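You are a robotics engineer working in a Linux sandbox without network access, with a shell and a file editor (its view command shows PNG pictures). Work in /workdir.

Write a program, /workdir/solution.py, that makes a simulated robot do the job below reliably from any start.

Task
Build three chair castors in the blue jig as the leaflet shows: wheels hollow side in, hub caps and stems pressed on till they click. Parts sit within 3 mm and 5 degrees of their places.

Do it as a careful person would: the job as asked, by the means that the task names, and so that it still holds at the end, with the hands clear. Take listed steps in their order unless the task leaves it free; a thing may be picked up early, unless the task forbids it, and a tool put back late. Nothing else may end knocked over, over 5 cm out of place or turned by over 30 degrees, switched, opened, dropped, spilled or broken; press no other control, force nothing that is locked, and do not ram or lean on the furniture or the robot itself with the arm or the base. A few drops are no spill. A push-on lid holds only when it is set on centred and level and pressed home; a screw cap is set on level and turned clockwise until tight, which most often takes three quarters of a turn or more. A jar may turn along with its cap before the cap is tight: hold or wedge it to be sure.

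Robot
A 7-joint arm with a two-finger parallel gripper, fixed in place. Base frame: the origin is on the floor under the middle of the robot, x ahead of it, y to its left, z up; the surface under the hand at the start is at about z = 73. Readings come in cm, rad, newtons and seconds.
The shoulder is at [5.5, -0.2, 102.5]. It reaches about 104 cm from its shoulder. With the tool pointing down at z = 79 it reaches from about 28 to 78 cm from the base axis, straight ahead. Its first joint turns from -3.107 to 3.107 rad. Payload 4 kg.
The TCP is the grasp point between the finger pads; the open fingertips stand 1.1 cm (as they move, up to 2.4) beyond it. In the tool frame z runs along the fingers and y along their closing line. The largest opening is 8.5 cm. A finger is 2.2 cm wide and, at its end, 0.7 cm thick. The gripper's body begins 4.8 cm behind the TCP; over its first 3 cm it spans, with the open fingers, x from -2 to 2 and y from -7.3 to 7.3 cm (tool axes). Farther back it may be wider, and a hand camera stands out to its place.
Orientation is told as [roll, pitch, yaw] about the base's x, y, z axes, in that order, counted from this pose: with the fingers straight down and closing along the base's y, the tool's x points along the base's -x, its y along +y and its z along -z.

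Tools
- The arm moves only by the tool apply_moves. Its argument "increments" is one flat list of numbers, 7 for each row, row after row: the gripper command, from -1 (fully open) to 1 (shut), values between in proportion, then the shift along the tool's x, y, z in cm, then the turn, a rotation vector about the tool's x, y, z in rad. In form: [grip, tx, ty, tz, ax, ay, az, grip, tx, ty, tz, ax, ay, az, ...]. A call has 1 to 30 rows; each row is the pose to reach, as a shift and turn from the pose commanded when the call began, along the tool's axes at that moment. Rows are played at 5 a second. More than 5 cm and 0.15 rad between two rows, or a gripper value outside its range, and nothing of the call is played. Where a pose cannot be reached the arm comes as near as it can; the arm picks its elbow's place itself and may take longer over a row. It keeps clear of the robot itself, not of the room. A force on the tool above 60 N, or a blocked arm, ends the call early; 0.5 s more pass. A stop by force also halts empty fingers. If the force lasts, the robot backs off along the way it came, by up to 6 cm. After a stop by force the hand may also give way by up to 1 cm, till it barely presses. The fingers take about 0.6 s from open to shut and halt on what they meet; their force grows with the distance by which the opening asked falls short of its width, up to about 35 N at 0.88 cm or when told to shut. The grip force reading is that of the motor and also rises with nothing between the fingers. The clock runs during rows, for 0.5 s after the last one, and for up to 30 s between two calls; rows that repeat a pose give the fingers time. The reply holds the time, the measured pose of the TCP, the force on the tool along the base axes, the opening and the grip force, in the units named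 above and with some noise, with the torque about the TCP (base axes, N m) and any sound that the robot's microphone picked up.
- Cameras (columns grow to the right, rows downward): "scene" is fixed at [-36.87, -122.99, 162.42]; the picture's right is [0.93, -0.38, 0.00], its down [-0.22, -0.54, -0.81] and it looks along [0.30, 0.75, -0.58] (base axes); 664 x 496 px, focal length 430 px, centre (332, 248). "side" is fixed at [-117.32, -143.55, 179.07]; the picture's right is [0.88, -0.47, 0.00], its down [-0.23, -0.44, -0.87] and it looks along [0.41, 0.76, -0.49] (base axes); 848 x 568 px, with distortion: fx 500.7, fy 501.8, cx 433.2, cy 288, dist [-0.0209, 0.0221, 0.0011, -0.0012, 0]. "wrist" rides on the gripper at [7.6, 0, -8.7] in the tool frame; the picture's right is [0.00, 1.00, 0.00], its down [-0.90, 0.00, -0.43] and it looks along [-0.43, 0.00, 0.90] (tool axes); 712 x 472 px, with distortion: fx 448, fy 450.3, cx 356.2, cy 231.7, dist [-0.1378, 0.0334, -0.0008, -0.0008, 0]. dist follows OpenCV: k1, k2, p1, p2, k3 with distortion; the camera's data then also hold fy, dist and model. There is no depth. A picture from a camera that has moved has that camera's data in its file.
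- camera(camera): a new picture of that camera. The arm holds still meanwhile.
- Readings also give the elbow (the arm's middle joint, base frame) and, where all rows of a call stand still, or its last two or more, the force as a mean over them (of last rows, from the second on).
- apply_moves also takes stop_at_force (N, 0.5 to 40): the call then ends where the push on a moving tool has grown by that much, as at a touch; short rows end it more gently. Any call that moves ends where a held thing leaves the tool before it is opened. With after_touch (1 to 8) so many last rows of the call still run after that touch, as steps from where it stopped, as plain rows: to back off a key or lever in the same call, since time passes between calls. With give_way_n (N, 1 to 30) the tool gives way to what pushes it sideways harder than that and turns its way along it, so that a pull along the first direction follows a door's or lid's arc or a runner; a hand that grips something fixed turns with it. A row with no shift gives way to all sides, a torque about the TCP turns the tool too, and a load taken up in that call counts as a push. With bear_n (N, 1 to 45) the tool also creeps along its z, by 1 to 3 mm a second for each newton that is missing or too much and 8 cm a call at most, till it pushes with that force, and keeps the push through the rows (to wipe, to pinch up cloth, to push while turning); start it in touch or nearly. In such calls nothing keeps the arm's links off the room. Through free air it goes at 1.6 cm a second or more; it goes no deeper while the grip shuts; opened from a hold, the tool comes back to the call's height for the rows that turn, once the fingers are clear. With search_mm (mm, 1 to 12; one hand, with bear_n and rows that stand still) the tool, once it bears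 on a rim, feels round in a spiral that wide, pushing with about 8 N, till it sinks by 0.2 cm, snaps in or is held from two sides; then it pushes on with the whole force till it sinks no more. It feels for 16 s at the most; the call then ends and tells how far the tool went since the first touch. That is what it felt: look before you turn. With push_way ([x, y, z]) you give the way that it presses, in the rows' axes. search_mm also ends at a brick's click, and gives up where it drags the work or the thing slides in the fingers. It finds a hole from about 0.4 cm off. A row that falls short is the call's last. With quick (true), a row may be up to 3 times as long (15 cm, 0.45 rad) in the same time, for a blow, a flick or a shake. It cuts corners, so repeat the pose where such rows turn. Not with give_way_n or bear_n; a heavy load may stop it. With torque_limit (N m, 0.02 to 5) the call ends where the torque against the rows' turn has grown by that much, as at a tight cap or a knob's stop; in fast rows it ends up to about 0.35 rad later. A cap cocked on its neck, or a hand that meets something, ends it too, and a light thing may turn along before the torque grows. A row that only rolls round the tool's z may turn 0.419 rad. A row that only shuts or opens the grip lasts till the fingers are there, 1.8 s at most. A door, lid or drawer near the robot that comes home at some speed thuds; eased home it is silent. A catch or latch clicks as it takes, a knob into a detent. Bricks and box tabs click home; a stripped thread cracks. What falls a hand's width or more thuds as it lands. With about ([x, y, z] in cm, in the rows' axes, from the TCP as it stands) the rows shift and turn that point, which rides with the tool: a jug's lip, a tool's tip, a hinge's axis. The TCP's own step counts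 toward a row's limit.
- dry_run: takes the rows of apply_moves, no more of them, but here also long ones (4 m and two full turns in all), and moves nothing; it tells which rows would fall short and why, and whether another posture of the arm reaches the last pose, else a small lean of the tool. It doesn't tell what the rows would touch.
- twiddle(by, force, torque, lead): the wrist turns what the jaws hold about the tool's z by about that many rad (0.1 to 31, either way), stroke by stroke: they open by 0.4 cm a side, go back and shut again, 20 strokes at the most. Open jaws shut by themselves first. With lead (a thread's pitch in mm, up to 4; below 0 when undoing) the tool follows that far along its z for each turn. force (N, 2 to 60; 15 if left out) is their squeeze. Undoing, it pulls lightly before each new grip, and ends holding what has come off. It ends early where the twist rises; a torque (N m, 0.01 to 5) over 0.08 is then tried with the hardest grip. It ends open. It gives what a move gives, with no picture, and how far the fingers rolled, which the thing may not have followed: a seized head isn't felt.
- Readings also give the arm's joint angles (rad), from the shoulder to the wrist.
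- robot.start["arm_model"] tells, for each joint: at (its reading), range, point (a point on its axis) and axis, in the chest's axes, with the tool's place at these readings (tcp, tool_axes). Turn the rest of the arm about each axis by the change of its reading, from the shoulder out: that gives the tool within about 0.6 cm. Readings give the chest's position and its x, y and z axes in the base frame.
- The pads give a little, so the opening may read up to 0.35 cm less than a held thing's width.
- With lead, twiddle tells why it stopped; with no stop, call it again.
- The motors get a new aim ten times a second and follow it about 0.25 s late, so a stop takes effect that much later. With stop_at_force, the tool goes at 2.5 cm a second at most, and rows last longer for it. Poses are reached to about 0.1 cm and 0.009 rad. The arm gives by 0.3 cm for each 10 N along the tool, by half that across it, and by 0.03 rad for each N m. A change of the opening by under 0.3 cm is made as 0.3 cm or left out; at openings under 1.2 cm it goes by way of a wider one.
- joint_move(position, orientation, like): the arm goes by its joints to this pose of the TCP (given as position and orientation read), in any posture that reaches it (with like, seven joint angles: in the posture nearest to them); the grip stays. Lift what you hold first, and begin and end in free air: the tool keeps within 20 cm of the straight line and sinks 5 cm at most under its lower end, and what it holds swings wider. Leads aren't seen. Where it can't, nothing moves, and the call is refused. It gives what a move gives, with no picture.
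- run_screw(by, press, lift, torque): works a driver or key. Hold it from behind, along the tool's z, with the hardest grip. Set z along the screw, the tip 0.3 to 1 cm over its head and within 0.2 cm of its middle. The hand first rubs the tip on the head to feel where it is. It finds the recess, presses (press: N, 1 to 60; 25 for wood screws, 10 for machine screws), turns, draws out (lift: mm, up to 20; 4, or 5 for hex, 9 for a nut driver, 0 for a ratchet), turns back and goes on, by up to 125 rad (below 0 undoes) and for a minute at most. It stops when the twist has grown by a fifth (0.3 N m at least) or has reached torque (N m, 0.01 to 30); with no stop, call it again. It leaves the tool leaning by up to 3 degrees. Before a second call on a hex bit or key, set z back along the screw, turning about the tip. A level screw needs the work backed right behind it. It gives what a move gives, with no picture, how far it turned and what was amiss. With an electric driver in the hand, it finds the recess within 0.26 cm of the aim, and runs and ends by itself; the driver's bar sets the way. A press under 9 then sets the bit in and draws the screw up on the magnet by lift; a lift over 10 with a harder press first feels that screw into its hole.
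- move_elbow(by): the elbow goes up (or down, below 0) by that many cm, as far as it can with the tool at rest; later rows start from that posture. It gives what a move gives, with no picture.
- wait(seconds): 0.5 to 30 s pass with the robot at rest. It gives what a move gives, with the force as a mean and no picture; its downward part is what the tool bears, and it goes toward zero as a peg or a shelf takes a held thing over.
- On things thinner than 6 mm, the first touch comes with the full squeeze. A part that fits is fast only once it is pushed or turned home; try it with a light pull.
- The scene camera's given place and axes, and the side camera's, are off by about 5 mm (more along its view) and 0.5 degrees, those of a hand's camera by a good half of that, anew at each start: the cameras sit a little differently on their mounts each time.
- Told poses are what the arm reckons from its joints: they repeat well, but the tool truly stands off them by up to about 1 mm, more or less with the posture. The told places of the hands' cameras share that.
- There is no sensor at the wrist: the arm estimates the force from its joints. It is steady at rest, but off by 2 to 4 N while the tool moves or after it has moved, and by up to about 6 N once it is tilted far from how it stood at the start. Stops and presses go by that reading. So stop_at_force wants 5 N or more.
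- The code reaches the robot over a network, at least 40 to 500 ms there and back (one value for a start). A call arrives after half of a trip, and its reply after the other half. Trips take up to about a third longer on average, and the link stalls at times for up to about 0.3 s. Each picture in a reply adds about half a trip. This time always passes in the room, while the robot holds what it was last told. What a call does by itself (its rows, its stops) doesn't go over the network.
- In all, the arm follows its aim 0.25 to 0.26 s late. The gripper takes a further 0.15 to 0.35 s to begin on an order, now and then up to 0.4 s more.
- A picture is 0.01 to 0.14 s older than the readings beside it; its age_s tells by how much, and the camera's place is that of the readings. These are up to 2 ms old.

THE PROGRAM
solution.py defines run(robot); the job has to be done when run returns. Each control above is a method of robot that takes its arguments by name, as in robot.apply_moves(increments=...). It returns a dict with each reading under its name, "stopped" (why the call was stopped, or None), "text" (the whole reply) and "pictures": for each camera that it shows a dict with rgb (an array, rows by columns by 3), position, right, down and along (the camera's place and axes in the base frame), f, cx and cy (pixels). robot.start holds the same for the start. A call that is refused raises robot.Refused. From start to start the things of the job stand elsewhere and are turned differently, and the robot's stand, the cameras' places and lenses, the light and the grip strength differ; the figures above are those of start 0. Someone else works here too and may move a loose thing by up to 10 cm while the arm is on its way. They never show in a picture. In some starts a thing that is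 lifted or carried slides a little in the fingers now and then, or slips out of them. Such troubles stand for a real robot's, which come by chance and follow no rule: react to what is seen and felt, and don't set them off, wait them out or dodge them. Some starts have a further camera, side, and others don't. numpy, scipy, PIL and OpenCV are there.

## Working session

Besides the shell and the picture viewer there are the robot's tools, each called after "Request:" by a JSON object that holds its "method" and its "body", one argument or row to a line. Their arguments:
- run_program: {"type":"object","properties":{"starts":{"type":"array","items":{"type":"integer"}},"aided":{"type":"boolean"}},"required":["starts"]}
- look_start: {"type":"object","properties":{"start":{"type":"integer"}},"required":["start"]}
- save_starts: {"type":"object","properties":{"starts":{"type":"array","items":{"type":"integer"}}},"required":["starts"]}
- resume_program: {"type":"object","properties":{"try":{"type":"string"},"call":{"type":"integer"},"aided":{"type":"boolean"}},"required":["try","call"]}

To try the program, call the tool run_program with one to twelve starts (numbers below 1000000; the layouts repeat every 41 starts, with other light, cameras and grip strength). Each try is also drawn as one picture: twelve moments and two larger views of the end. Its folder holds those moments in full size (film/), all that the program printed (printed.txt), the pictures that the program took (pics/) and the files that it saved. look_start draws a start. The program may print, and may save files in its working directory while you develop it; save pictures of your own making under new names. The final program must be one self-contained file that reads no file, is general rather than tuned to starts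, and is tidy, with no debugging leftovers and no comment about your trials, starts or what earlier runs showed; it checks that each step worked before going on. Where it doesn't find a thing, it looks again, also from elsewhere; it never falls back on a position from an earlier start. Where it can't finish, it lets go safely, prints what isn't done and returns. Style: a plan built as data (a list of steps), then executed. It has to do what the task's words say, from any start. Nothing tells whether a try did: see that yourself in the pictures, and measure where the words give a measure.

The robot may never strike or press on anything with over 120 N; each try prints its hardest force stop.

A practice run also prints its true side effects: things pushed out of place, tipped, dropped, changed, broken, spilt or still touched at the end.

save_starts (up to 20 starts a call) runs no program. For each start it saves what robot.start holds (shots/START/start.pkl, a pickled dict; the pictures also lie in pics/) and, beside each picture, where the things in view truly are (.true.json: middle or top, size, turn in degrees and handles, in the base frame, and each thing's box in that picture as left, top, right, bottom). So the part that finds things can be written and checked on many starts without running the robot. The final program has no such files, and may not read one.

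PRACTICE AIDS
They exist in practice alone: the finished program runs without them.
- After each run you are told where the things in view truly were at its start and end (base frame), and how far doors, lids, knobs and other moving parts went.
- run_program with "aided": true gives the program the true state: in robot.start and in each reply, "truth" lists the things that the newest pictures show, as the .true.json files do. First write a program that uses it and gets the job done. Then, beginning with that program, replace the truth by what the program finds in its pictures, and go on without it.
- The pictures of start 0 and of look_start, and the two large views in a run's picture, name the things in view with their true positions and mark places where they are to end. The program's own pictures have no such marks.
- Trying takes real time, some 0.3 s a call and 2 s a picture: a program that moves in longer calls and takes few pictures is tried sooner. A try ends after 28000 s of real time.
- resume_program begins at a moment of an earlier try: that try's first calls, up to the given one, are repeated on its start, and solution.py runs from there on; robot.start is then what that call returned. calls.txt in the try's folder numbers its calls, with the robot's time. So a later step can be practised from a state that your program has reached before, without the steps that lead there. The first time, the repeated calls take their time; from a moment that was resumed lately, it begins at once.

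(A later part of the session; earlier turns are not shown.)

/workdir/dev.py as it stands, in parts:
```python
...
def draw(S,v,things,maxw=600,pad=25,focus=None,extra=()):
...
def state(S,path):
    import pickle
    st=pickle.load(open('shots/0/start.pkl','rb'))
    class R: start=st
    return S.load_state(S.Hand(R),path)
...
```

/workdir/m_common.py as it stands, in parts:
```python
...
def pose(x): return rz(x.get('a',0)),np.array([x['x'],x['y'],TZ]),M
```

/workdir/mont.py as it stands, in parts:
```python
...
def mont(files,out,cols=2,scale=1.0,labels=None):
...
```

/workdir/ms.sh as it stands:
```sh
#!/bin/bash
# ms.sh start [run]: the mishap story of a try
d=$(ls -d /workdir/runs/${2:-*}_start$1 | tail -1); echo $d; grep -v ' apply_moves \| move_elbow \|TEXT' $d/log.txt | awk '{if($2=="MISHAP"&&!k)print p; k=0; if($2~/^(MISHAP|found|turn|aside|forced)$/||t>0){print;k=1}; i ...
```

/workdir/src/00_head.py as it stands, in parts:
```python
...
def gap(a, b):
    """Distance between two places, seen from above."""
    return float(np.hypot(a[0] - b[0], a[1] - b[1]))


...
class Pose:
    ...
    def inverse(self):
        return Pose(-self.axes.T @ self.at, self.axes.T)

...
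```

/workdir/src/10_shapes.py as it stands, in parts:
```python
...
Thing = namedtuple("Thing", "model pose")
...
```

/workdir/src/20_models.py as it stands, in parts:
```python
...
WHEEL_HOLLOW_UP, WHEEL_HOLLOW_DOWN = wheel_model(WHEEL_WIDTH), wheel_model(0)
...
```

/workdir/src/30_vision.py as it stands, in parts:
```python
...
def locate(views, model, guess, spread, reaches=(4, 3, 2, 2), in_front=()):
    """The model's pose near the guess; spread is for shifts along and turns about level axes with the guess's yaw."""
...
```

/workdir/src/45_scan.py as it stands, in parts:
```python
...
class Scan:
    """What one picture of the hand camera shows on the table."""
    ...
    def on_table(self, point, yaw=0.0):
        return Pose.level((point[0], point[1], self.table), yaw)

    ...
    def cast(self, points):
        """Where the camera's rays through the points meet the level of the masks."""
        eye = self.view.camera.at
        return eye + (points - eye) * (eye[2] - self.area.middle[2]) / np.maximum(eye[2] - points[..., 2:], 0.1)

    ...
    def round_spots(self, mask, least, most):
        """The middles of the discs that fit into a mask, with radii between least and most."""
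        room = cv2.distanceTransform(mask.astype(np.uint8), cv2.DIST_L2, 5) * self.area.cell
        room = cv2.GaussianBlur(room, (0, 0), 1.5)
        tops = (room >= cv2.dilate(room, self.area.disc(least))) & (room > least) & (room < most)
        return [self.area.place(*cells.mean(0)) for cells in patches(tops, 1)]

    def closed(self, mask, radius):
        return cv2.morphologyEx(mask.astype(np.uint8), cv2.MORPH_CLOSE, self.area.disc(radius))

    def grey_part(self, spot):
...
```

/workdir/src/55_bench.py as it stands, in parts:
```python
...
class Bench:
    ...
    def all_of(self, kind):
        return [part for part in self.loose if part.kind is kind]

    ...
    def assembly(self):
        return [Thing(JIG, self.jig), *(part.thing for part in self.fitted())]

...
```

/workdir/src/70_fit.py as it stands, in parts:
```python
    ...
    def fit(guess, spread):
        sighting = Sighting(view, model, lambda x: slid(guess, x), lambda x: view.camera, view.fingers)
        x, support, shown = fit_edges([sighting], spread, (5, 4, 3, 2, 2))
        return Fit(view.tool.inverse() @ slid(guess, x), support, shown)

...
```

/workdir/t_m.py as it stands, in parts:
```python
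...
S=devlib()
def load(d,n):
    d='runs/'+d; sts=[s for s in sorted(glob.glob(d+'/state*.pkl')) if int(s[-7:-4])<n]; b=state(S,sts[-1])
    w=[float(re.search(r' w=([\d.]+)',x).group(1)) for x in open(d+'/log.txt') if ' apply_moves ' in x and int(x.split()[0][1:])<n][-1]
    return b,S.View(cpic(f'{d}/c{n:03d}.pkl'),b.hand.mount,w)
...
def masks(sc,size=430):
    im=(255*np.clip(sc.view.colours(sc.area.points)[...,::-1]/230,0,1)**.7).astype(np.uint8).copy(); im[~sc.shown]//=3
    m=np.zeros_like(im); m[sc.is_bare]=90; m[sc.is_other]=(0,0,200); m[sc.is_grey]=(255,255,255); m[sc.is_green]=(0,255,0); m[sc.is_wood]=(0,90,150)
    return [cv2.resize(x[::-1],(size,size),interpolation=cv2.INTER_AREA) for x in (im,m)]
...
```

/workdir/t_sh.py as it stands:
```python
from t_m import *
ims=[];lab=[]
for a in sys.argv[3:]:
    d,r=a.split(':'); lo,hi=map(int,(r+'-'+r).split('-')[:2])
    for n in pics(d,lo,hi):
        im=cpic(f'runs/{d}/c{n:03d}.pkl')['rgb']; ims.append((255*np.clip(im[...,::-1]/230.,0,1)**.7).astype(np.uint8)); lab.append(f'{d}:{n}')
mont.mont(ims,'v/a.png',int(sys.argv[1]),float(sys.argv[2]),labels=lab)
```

Request:
{"method": "run_program", "body": {
  "starts": [9,10,13,15,2,4]
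}}

```text
start 9: the program ran to its end; ended at 1525 s after 601 calls; force stops 0; side effects: none; picture: runs/028_start9/film.png
truly, at the start (base frame, cm): 
truly, at the end (base frame, cm): axle pin middle [20.9, -47.8, 76.7], turned 10.0 degrees; castor wheel middle [32.9, -35.7, 75.1], turned -152.0 degrees; castor wheel middle [33.0, -35.7, 78.0], turned -101.0 degrees; castor body middle [19.7, -47.0, 76.6], turned -135.0 degrees; axle pin middle [26.8, -41.7, 76.7], turned -149.0 degrees; castor wheel middle [20.9, -47.8, 75.1], turned -136.0 degrees; castor wheel middle [25.1, -44.4, 76.9], turned -111.0 degrees; castor body middle [34.2, -50.1, 74.0], turned 17.0 degrees; axle pin middle [32.9, -35.7, 76.7], turned 72.0 degrees; castor wheel middle [53.1, -37.3, 73.9], turned -105.0 degrees; castor wheel middle [20.9, -47.8, 78.0], turned -145.0 degrees; castor body middle [31.7, -34.9, 76.6], turned -135.0 degrees; hub cap middle [11.3, -39.0, 73.5], turned 17.0 degrees; castor stem middle [15.6, -45.1, 76.6], turned -135.0 degrees; hub cap middle [20.9, -47.8, 79.5], turned 68.0 degrees; castor stem middle [27.6, -33.1, 76.6], turned -135.0 degrees
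At the axle of castor 3: forced slip.
At the lower wheel of castor 2: the lower wheel is not where it was seen.
At the lower wheel of castor 2: the lower wheel is not where it was seen.
At the lower wheel of castor 2: the lower wheel is not where it was seen.
At the lower wheel of castor 2: the lower wheel is not where it was seen.
At the lower wheel of castor 2: the lower wheel is not where it was seen.
At the lower wheel of castor 2: the lower wheel is not where it was seen.
At the lower wheel of castor 2: the lower wheel is not where it was seen.
At the lower wheel of castor 2: the lower wheel is not where it was seen.
At the lower wheel of castor 3: forced slip.
At the lower wheel of castor 3: the lower wheel is not where it was seen.
At the lower wheel of castor 3: the lower wheel is not where it was seen.
At the lower wheel of castor 3: the lower wheel is not where it was seen.
At the lower wheel of castor 3: the lower wheel is not where it was seen.
At the body of castor 3: forced slip.
At the upper wheel of castor 1: forced slip.
Not done: lower wheel of castor 2, body of castor 2, upper wheel of castor 2, hub cap of castor 2, stem of castor 2.
cpu 568

start 10: the program ran to its end; ended at 1290 s after 601 calls; force stops 0; side effects: none; picture: runs/028_start10/film.png
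truly, at the start (base frame, cm): 
truly, at the end (base frame, cm): axle pin middle [53.5, -17.0, 76.7], turned 59.0 degrees; castor wheel middle [53.5, -34.0, 75.1], turned 94.0 degrees; castor wheel middle [53.4, -17.1, 78.0], turned -89.0 degrees; castor body middle [52.1, -34.3, 76.6], turned -90.0 degrees; axle pin middle [53.5, -34.0, 76.7], turned -48.0 degrees; castor wheel middle [53.6, -25.5, 75.1], turned -166.0 degrees; castor wheel middle [53.5, -34.0, 78.0], turned -75.0 degrees; castor body middle [52.1, -25.8, 76.6], turned -90.0 degrees; axle pin middle [53.5, -25.5, 76.7], turned -170.0 degrees; castor wheel middle [53.4, -17.0, 75.1], turned 106.0 degrees; castor wheel middle [53.6, -25.5, 78.0], turned -43.0 degrees; castor body middle [52.0, -17.4, 76.6], turned -90.0 degrees; hub cap middle [52.8, -21.0, 75.4], turned -123.0 degrees; castor stem middle [41.7, -21.1, 74.6], turned -90.0 degrees; hub cap middle [53.6, -34.0, 79.6], turned -44.0 degrees; castor stem middle [47.9, -35.9, 76.6], turned -90.0 degrees
At the axle of castor 3: forced slip.
At the lower wheel of castor 2: the fingers met something on the way down.
At the lower wheel of castor 2: forced slip.
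At the lower wheel of castor 2: the lower wheel is no longer between the fingers.
At the lower wheel of castor 2: the lower wheel slipped out.
At the body of castor 1: forced slip.
At the upper wheel of castor 2: forced slip.
At the upper wheel of castor 3: the upper wheel slipped out.
At the hub cap of castor 3: forced slip.
At the hub cap of castor 3: the hub cap is out of reach.
At the hub cap of castor 3: the hub cap is out of reach.
At the hub cap of castor 3: the hub cap is out of reach.
At the hub cap of castor 3: the hub cap is out of reach.
At the hub cap of castor 3: the hub cap is out of reach.
At the hub cap of castor 3: the hub cap is out of reach.
At the hub cap of castor 3: the hub cap is out of reach.
Not done: hub cap of castor 3, stem of castor 3.
cpu 170

start 13: the program ran to its end; ended at 3066 s after 1080 calls; force stops 0; side effects: none; picture: runs/028_start13/film.png
truly, at the start (base frame, cm): 
truly, at the end (base frame, cm): axle pin middle [30.4, -52.4, 76.7], turned 55.0 degrees; castor wheel middle [24.5, -58.4, 75.1], turned 87.0 degrees; castor wheel middle [36.5, -46.3, 78.0], turned -113.0 degrees; castor body middle [29.2, -51.6, 76.6], turned -136.0 degrees; axle pin middle [24.4, -58.4, 76.7], turned 122.0 degrees; castor wheel middle [36.5, -46.3, 75.1], turned 177.0 degrees; castor wheel middle [24.5, -58.4, 78.0], turned -136.0 degrees; castor body middle [23.2, -57.6, 76.6], turned -135.0 degrees; axle pin middle [36.5, -46.3, 76.7], turned -167.0 degrees; castor wheel middle [30.4, -52.4, 75.1], turned 119.0 degrees; castor wheel middle [30.4, -52.4, 78.0], turned -116.0 degrees; castor body middle [35.3, -45.5, 76.6], turned -134.0 degrees; hub cap middle [30.4, -52.4, 79.5], turned 135.0 degrees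; castor stem middle [19.1, -55.7, 76.6], turned -135.0 degrees; hub cap middle [24.4, -58.4, 79.5], turned 85.0 degrees; castor stem middle [22.4, -50.4, 73.8], turned 137.0 degrees
At the axle of castor 1: forced slip.
At the lower wheel of castor 3: forced slip.
At the body of castor 3: forced slip.
At the body of castor 3: the fingers met something on the way down.
At the upper wheel of castor 2: forced slip.
At the hub cap of castor 2: forced slip.
At the stem of castor 2: forced slip.
At the stem of castor 2: the fingers met something on the way down.
At the stem of castor 2: the fingers met something on the way down.
At the stem of castor 2: the fingers met something on the way down.
At the stem of castor 2: the fingers met something on the way down.
At the stem of castor 2: the fingers met something on the way down.
At the stem of castor 2: the fingers met something on the way down.
At the stem of castor 2: the fingers met something on the way down.
Not done: stem of castor 2.
cpu 1202

start 15: the program ran to its end; ended at 2075 s after 781 calls; force stops 0; side effects: castor stem0 on the floor; picture: runs/028_start15/film.png
truly, at the start (base frame, cm): 
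truly, at the end (base frame, cm): axle pin middle [48.5, -24.0, 76.7], turned 46.0 degrees; castor wheel middle [48.5, -24.0, 75.1], turned -166.0 degrees; castor wheel middle [48.6, -15.4, 78.0], turned -72.0 degrees; castor body middle [47.1, -7.3, 76.6], turned -90.0 degrees; axle pin middle [48.6, -15.5, 76.7], turned -12.0 degrees; castor wheel middle [48.6, -15.5, 75.1], turned -41.0 degrees; castor wheel middle [48.5, -7.0, 78.0], turned 11.0 degrees; castor body middle [47.1, -15.8, 76.6], turned -90.0 degrees; axle pin middle [48.5, -7.0, 76.7], turned 74.0 degrees; castor wheel middle [48.5, -7.0, 75.1], turned 160.0 degrees; castor wheel middle [48.5, -24.0, 78.0], turned -90.0 degrees; castor body middle [47.1, -24.3, 76.6], turned -90.0 degrees; hub cap middle [48.5, -24.0, 79.5], turned 113.0 degrees; castor stem middle [-66.0, -28.3, 0.8], turned -53.0 degrees; hub cap middle [48.6, -15.4, 79.5], turned 85.0 degrees; castor stem middle [42.9, -25.9, 76.6], turned -90.0 degrees
At the axle of castor 1: forced slip.
At the lower wheel of castor 2: forced slip.
At the lower wheel of castor 2: the lower wheel is no longer between the fingers.
At the body of castor 1: forced slip.
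At the upper wheel of castor 1: forced slip.
At the hub cap of castor 2: forced slip.
At the stem of castor 1: forced slip.
One stem cannot be found.
Not done: stem of castor 3.
cpu 512

start 2: the program ran to its end; ended at 1624 s after 711 calls; force stops 0; side effects: none; picture: runs/028_start2/film.png
truly, at the start (base frame, cm): 
truly, at the end (base frame, cm): axle pin middle [29.4, -53.4, 76.7], turned -5.0 degrees; castor wheel middle [29.4, -53.4, 75.1], turned 15.0 degrees; castor wheel middle [29.4, -53.4, 78.0], turned -107.0 degrees; castor body middle [22.2, -58.6, 76.6], turned -134.0 degrees; axle pin middle [17.4, -65.4, 76.7], turned 163.0 degrees; castor wheel middle [17.4, -65.4, 75.1], turned 120.0 degrees; castor wheel middle [23.4, -59.4, 78.0], turned -132.0 degrees; castor body middle [28.2, -52.6, 76.6], turned -135.0 degrees; axle pin middle [23.4, -59.4, 76.7], turned -35.0 degrees; castor wheel middle [23.4, -59.4, 75.1], turned -20.0 degrees; castor wheel middle [17.4, -65.4, 78.0], turned -122.0 degrees; castor body middle [16.2, -64.6, 76.6], turned -134.0 degrees; hub cap middle [17.4, -65.4, 79.5], turned -132.0 degrees; castor stem middle [12.0, -62.9, 76.6], turned -134.0 degrees; hub cap middle [29.4, -53.4, 79.5], turned 11.0 degrees; castor stem middle [18.1, -56.8, 76.6], turned -134.0 degrees
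At the axle of castor 2: forced slip.
At the lower wheel of castor 1: forced slip.
At the body of castor 3: forced slip.
At the upper wheel of castor 2: forced slip.
At the hub cap of castor 3: the hub cap is not where it was seen.
At the hub cap of castor 3: forced slip.
At the stem of castor 2: forced slip.
All three castors are built.
cpu 147

start 4: the program ran to its end; ended at 1941 s after 720 calls; force stops 0; side effects: none; picture: runs/028_start4/film.png
truly, at the start (base frame, cm): 
truly, at the end (base frame, cm): axle pin middle [40.0, -42.8, 76.7], turned -102.0 degrees; castor wheel middle [28.0, -54.8, 75.1], turned -143.0 degrees; castor wheel middle [40.0, -42.8, 78.0], turned -143.0 degrees; castor body middle [26.8, -54.0, 76.6], turned -135.0 degrees; axle pin middle [34.0, -48.8, 76.7], turned -169.0 degrees; castor wheel middle [34.0, -48.8, 75.1], turned -20.0 degrees; castor wheel middle [28.0, -54.8, 78.0], turned -29.0 degrees; castor body middle [38.8, -42.0, 76.6], turned -135.0 degrees; axle pin middle [28.0, -54.8, 76.7], turned 170.0 degrees; castor wheel middle [40.0, -42.8, 75.1], turned -64.0 degrees; castor wheel middle [34.0, -48.8, 78.0], turned -95.0 degrees; castor body middle [32.8, -48.0, 76.6], turned -134.0 degrees; hub cap middle [28.0, -54.8, 79.5], turned -61.0 degrees; castor stem middle [34.7, -40.1, 76.6], turned -135.0 degrees; hub cap middle [40.0, -42.8, 79.5], turned -38.0 degrees; castor stem middle [30.9, -42.4, 73.8], turned -51.0 degrees
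At the axle of castor 3: forced slip.
At the lower wheel of castor 2: forced slip.
At the body of castor 1: forced slip.
At the upper wheel of castor 1: forced slip.
At the hub cap of castor 2: forced slip.
At the stem of castor 2: forced slip.
At the stem of castor 2: the stem slipped out.
At the stem of castor 2: the fingers met something on the way down.
At the stem of castor 2: the fingers met something on the way down.
At the stem of castor 2: the fingers met something on the way down.
At the stem of castor 2: the fingers met something on the way down.
At the stem of castor 2: the fingers met something on the way down.
At the stem of castor 2: the fingers met something on the way down.
Not done: stem of castor 2.
cpu 282
```

```bash
cd /workdir; ./ms.sh 9 | head -24 | tail -18; ./ms.sh 10 | tail -12|head -7; ./ms.sh 13 | awk '/forced slip \(.stem/{s=1} s' | head -24; ./ms.sh 4 | awk '/forced slip \(.stem/{s=1} s' | head -24;  ./ms.sh 15 | awk '/forced slip \(.stem/{s=1} s' | head -8
```

```text
#80 shut .8 [.089 .029 .041]
#81 aside [13.513 11.222 4.084] 0 0
#102 found axle (([13.477, 11.415, -.943]), 0, (.0), .72)
#129 above lower wheel of castor 2 5.5 0 []
#129 MISHAP the lower wheel is not where it was seen
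#143 found lower wheel (([15.455, 21.692, -.361]), 2, (-.09), .68)
#146 above lower wheel of castor 2 5.5 0 []
#146 MISHAP the lower wheel is not where it was seen
#162 found lower wheel (([15.446, 21.709, -.355]), 2, (-.09), .69)
#165 above lower wheel of castor 2 5.5 0 []
#165 MISHAP the lower wheel is not where it was seen
#181 found lower wheel (([15.466, 21.702, -.374]), 1, (-.1), .68)
#184 above lower wheel of castor 2 5.5 0 []
#184 MISHAP the lower wheel is not where it was seen
#200 found lower wheel (([15.467, 21.715, -.361]), 2, (-.09), .74)
#203 above lower wheel of castor 2 5.5 0 []
#203 MISHAP the lower wheel is not where it was seen
#219 found lower wheel (([15.398, 21.706, -.265]), 2, (.01), .67)
#564 cheapest the hub cap inf
#564 MISHAP the hub cap is out of reach
#565 cheapest the hub cap inf
#565 MISHAP the hub cap is out of reach
#566 cheapest the hub cap inf
#566 MISHAP the hub cap is out of reach
#567 cheapest the hub cap inf
#735 forced slip ('stem', 1) [-9.184 -1.851 8.946]
#735 MISHAP forced slip
#752 found stem (([-3.012, 9.881, 3.115]), 23, (3.02), .35)
#759 found stem (([-1.755, 10.937, 1.814]), 1, (2.21), .33)
#766 found stem (([ 2.514, -13.093, .644]), 63, (-.22), .26)
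#832 found stem (([-6.998, -4.274, -.421]), 7, (-.03), .87)
#832 turn 1.1 15 .0
#836 MISHAP the fingers met something on the way down
#852 found stem (([ -5.599, -10.412, 1.07 ]), 12, (1.39), .3)
#859 found stem (([-1.785, 10.937, 2.693]), 32, (2.44), .42)
#873 found stem (([-7. , -4.281, -.413]), 8, (-.04), .85)
#873 turn 1.1 15 .0
#877 MISHAP the fingers met something on the way down
#893 found stem (([ 2.36 , -10.07 , 2.288]), 7, (2.68), .38)
#900 found stem (([-2.523, 10.604, 2.734]), 66, (1.79), .31)
#908 found stem (([-7.014, -4.281, -.394]), 8, (-.01), .83)
#908 turn 1.1 15 .0
#911 MISHAP the fingers met something on the way down
#927 found stem (([ 2.915, -12.887, .675]), 15, (.82), .25)
#933 found stem (([-1.86 , 10.99 , 1.308]), 29, (1.11), .29)
#941 found stem (([-7.021, -4.291, -.389]), 7, (-.0), .82)
#941 turn 1.1 15 .0
#944 MISHAP the fingers met something on the way down
#960 found stem (([ -5.696, -12.727, .697]), 68, (-.2), .23)
#536 forced slip ('stem', 1) [-9.154 -1.892 5.917]
#536 MISHAP forced slip
#553 found stem (([-6.395, -1.928, .903]), 61, (.02), .86)
#553 turn .9 15 .0
#559 down [-.023 -.005 .003] .71 .85 [-.048 -.066 .026]
#560 shut 1.56 [-.045 -.041 .006]
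#561 aside [-7.789 21.23 1.326] 45 0
#583 found stem (([-7.607, 21.142, -.354]), 7, (.05), .71)
#589 cheapest the seat 1.84
#592 MISHAP the stem slipped out
#606 found stem (([-6.633, 2.354, -.4 ]), 7, (-.01), .86)
#606 turn .9 21 -.26
#610 MISHAP the fingers met something on the way down
#626 found stem (([-6.637, 2.343, -.414]), 7, (-.01), .84)
#626 turn .9 21 -.26
#629 MISHAP the fingers met something on the way down
#645 found stem (([-6.63 , 2.344, -.432]), 7, (-.02), .83)
#645 turn .9 21 -.26
#648 MISHAP the fingers met something on the way down
#663 found stem (([-6.646, 2.339, -.41 ]), 7, (-.01), .85)
#663 turn .9 21 -.26
#666 MISHAP the fingers met something on the way down
#681 found stem (([-6.646, 2.337, -.406]), 7, (.0), .84)
#681 turn 1.1 15 -.0
#605 forced slip ('stem', 0) [ -9.249 -10.415 9.038]
#605 MISHAP forced slip
#620 found stem (([ .555, -11.648, 2.336]), 1, (2.74), .42)
#696 found stem (([ -5.444, -12.38 , 1.562]), 2, (1.95), .28)
#704 found stem (([-10.15 , -4.646, 1.336]), 30, (1.05), .37)
#712 found stem (([-2.496, -2.406, 3.241]), 40, (2.71), .43)
#720 found stem (([-9.296, .001, .745]), 0, (1.15), .39)
#732 found stem (([-.697, 11.321, 2.591]), 15, (2.82), .38)
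```

```bash
cd /workdir; python t_sh.py 3 0.62 028_start9:129 028_start9:143 028_start9:146 028_start10:556-564 028_start13:828-832 028_start4:549-553 028_start4:602-606 >/dev/null; ./ms.sh 10 | grep -A5 "forced slip (.hub"; grep -E '^#(83[2-6]) ' runs/028_start13/log.txt | sed -E "s/apply_moves t=[0-9.]+ //; s/q=\[[^]]*\]//; s/ +/ /g" | cut -c1-150; grep -E 'cheapest the fallen' runs/028_*/log.txt | awk '{printf "%s %s; ",$(NF-1),$NF}'
```

```text
#562 forced slip ('hub cap', 2) [-.345 8.624 9.436]
#562 MISHAP forced slip
#563 cheapest the hub cap inf
#563 MISHAP the hub cap is out of reach
#564 cheapest the hub cap inf
#564 MISHAP the hub cap is out of reach
#832 examine stem [-7.074 -4.232 -0.2 ] 0
#832 found stem (array([-6.998, -4.274, -0.421]), 7, np.float64(-0.03), 0.87)
#832 cheapest the fallen stem 19.61
#832 turn 1.1 15 0.0
#833 move_elbow t=1976.5 {'by': 5.631745661319144} p=[25.63, -48.41, 84.2] o=[-0.002, 0.002, -2.615] f=[0.8, 0.2, 0.1] w=8.53 g=0.1 {'out of reach, ap
#834 {} p=[22.11, -50.97, 85.3] o=[-0.002, -0.203, 1.34] f=[1.1, 1.7, -0.3] w=2.08 g=0.1 
#835 {} p=[21.38, -51.48, 85.33] o=[-0.002, -0.264, 0.786] f=[0.7, 1.6, -1.5] w=2.08 g=0.1 
#836 {'stop_at_force': 7.0} p=[21.31, -51.61, 76.78] o=[-0.002, -0.263, 0.787] f=[0.2, 1.6, 1.1] w=2.08 g=0.0 stopped in row 22: the force on the tool
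#836 MISHAP the fingers met something on the way down
axle 6.2; wheel 0.99; axle 5.16; axle 4.11; axle 2.41; wheel 5.66; wheel 2.01; body 11.25; body 7.69; body 5.74; body 2.17; cap 7.04; cap 5.71; cap 1.65; stem 19.61; stem 21.39; stem 22.98; stem 24.71; stem 27.19; stem 28.64; stem 30.81; axle 2.09; wheel 2.03; wheel 5.57; wheel 1.63; axle 4.78; axle 2.3; wheel 0.82; body 5.91; body 5.84; body 2.17; cap 24.74; cap 5.6; cap 1.59; axle 4.57; axle 2.16; body 3.64; wheel 0.13; cap 1.65; stem 2.1; stem 19.38; stem 22.52; stem 25.41; stem 26.16; stem 27.33; stem 27.98; axle 0.02; wheel 6.45; wheel 1.65; 
```

View /workdir/v/a.png

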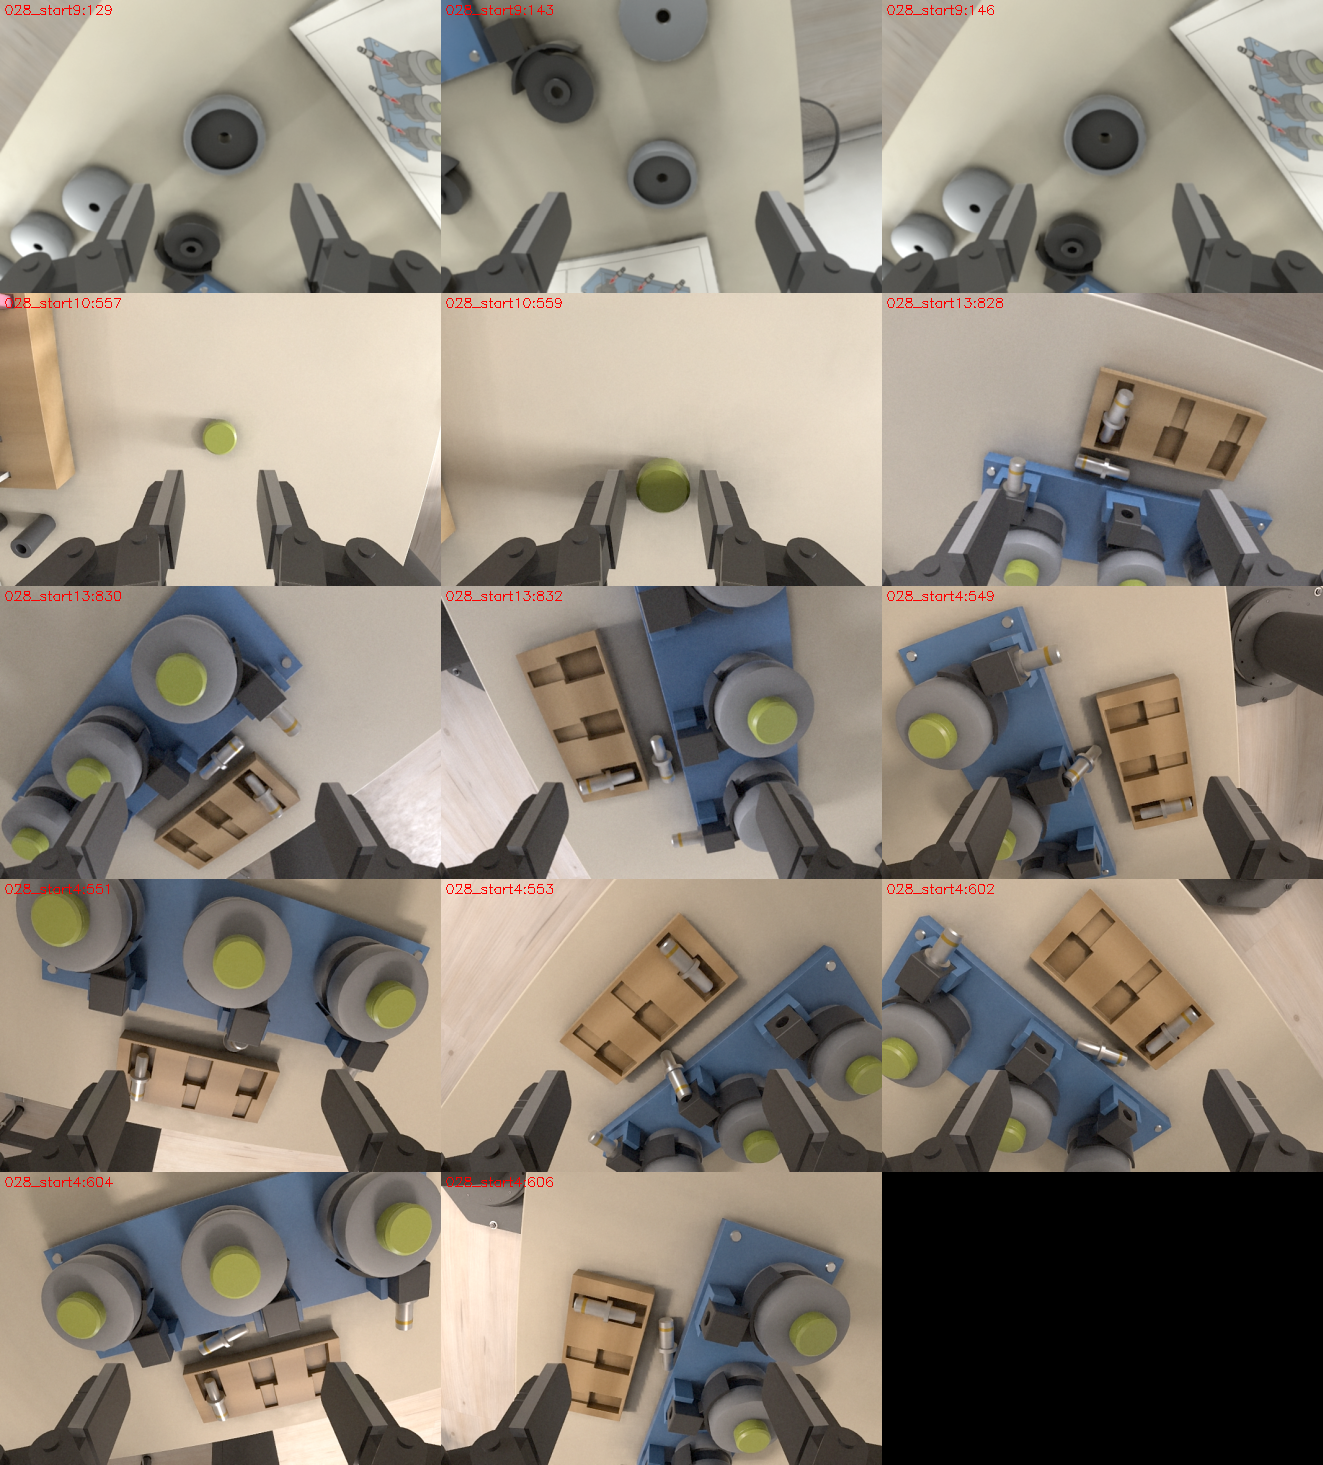

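```bash
cd /workdir; python - <<'E'
from t_m import *
b=state(S,sorted(glob.glob('runs/028_start10/state*.pkl'))[-1])
print([(p.kind.name,b.jig.inverse()(p.pose.at).round(1).tolist(),round(p.support,2),p.stray) for p in b.loose])
for s in sorted(glob.glob('runs/028_start10/state*.pkl')):
    b=state(S,s); print(s[-7:-4],len(b.all_of(S.HUB_CAP)),end=' ')
print()
b,v=load('028_start9',129); sc=S.Scan(v,b.table,b.table_colour,b.assembly())
p=min(b.loose,key=lambda p:S.gap(p.pose.at,v.tool.at)); print(p.kind.name,b.jig.inverse()(p.pose.at))
ims=masks(sc,400)
for sp in sc.round_spots(sc.closed(sc.is_grey,.4),1.7,3.6)+[sc.cast(p.pose((0,0,.68)))]:
    q=sc.grey_part(sp); print(b.jig.inverse()(sp),q.kind.name,q.support,b.jig.inverse()(q.pose.at))
    if S.gap(sp,p.pose.at)<2:
        for k in (S.LOWER_WHEEL,S.UPPER_WHEEL):
            f=sc.fit(k.model,[sc.on_table(sp)],0.8,S.ON_TABLE); print('   ',k.name,f.support,f.shown, sc.fit(S.WHEEL_HOLLOW_UP[1:2],[f.pose],0,(.03,.03,0,0,0,0)).support)
            if k is S.LOWER_WHEEL: ims.append(draw(S,v,[S.Thing(k.model,f.pose)],maxw=500,pad=10))
f=S.locate([v],S.WHEEL_HOLLOW_UP,p.pose,S.ANY_WAY); print(f.support,p.pose.inverse()(f.pose.at),f.pose.lean)
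mont.mont(ims[:3],'v/a.png',3,1)
E
```

```text
[('stem', [-11.5, -4.5, 0.4], 0.89, False), ('stem', [-11.5, 4.5, 0.4], 0.91, False), ('hub cap', [37.6, 14.2, -1.2], 0.58, False)]
026 3 040 3 057 3 065 4 168 4 180 4 192 4 195 4 215 4 224 4 270 4 275 4 291 4 299 4 315 4 329 4 342 4 350 4 371 4 392 4 410 4 426 4 439 4 446 4 462 4 475 4 481 4 496 4 509 4 532 3 555 2 562 1 563 1 564 1 565 1 566 1 567 1 568 1 569 1 570 1 585 1 
lower wheel [15.512 21.689 -1.2  ]
[15.275 21.577 -0.2  ] upper wheel 0.494949072599411 [15.58  21.823 -1.2  ]
    lower wheel 0.7094980478286743 1.0 0.5744680762290955
    upper wheel 0.494949072599411 1.0 0.1489361673593521
[ 5.197 16.17  -0.2  ] body 0.3447214365005493 [ 6.044 16.182 -1.2  ]
[15.607 21.788 -0.2  ] upper wheel 0.5068068504333496 [15.581 21.823 -1.2  ]
    lower wheel 0.7091022729873657 1.0 0.563829779624939
    upper wheel 0.5068068504333496 1.0 0.1595744639635086
0.7497419118881226 [-0.026 -0.006 -0.017] 0.03719309320502764
```

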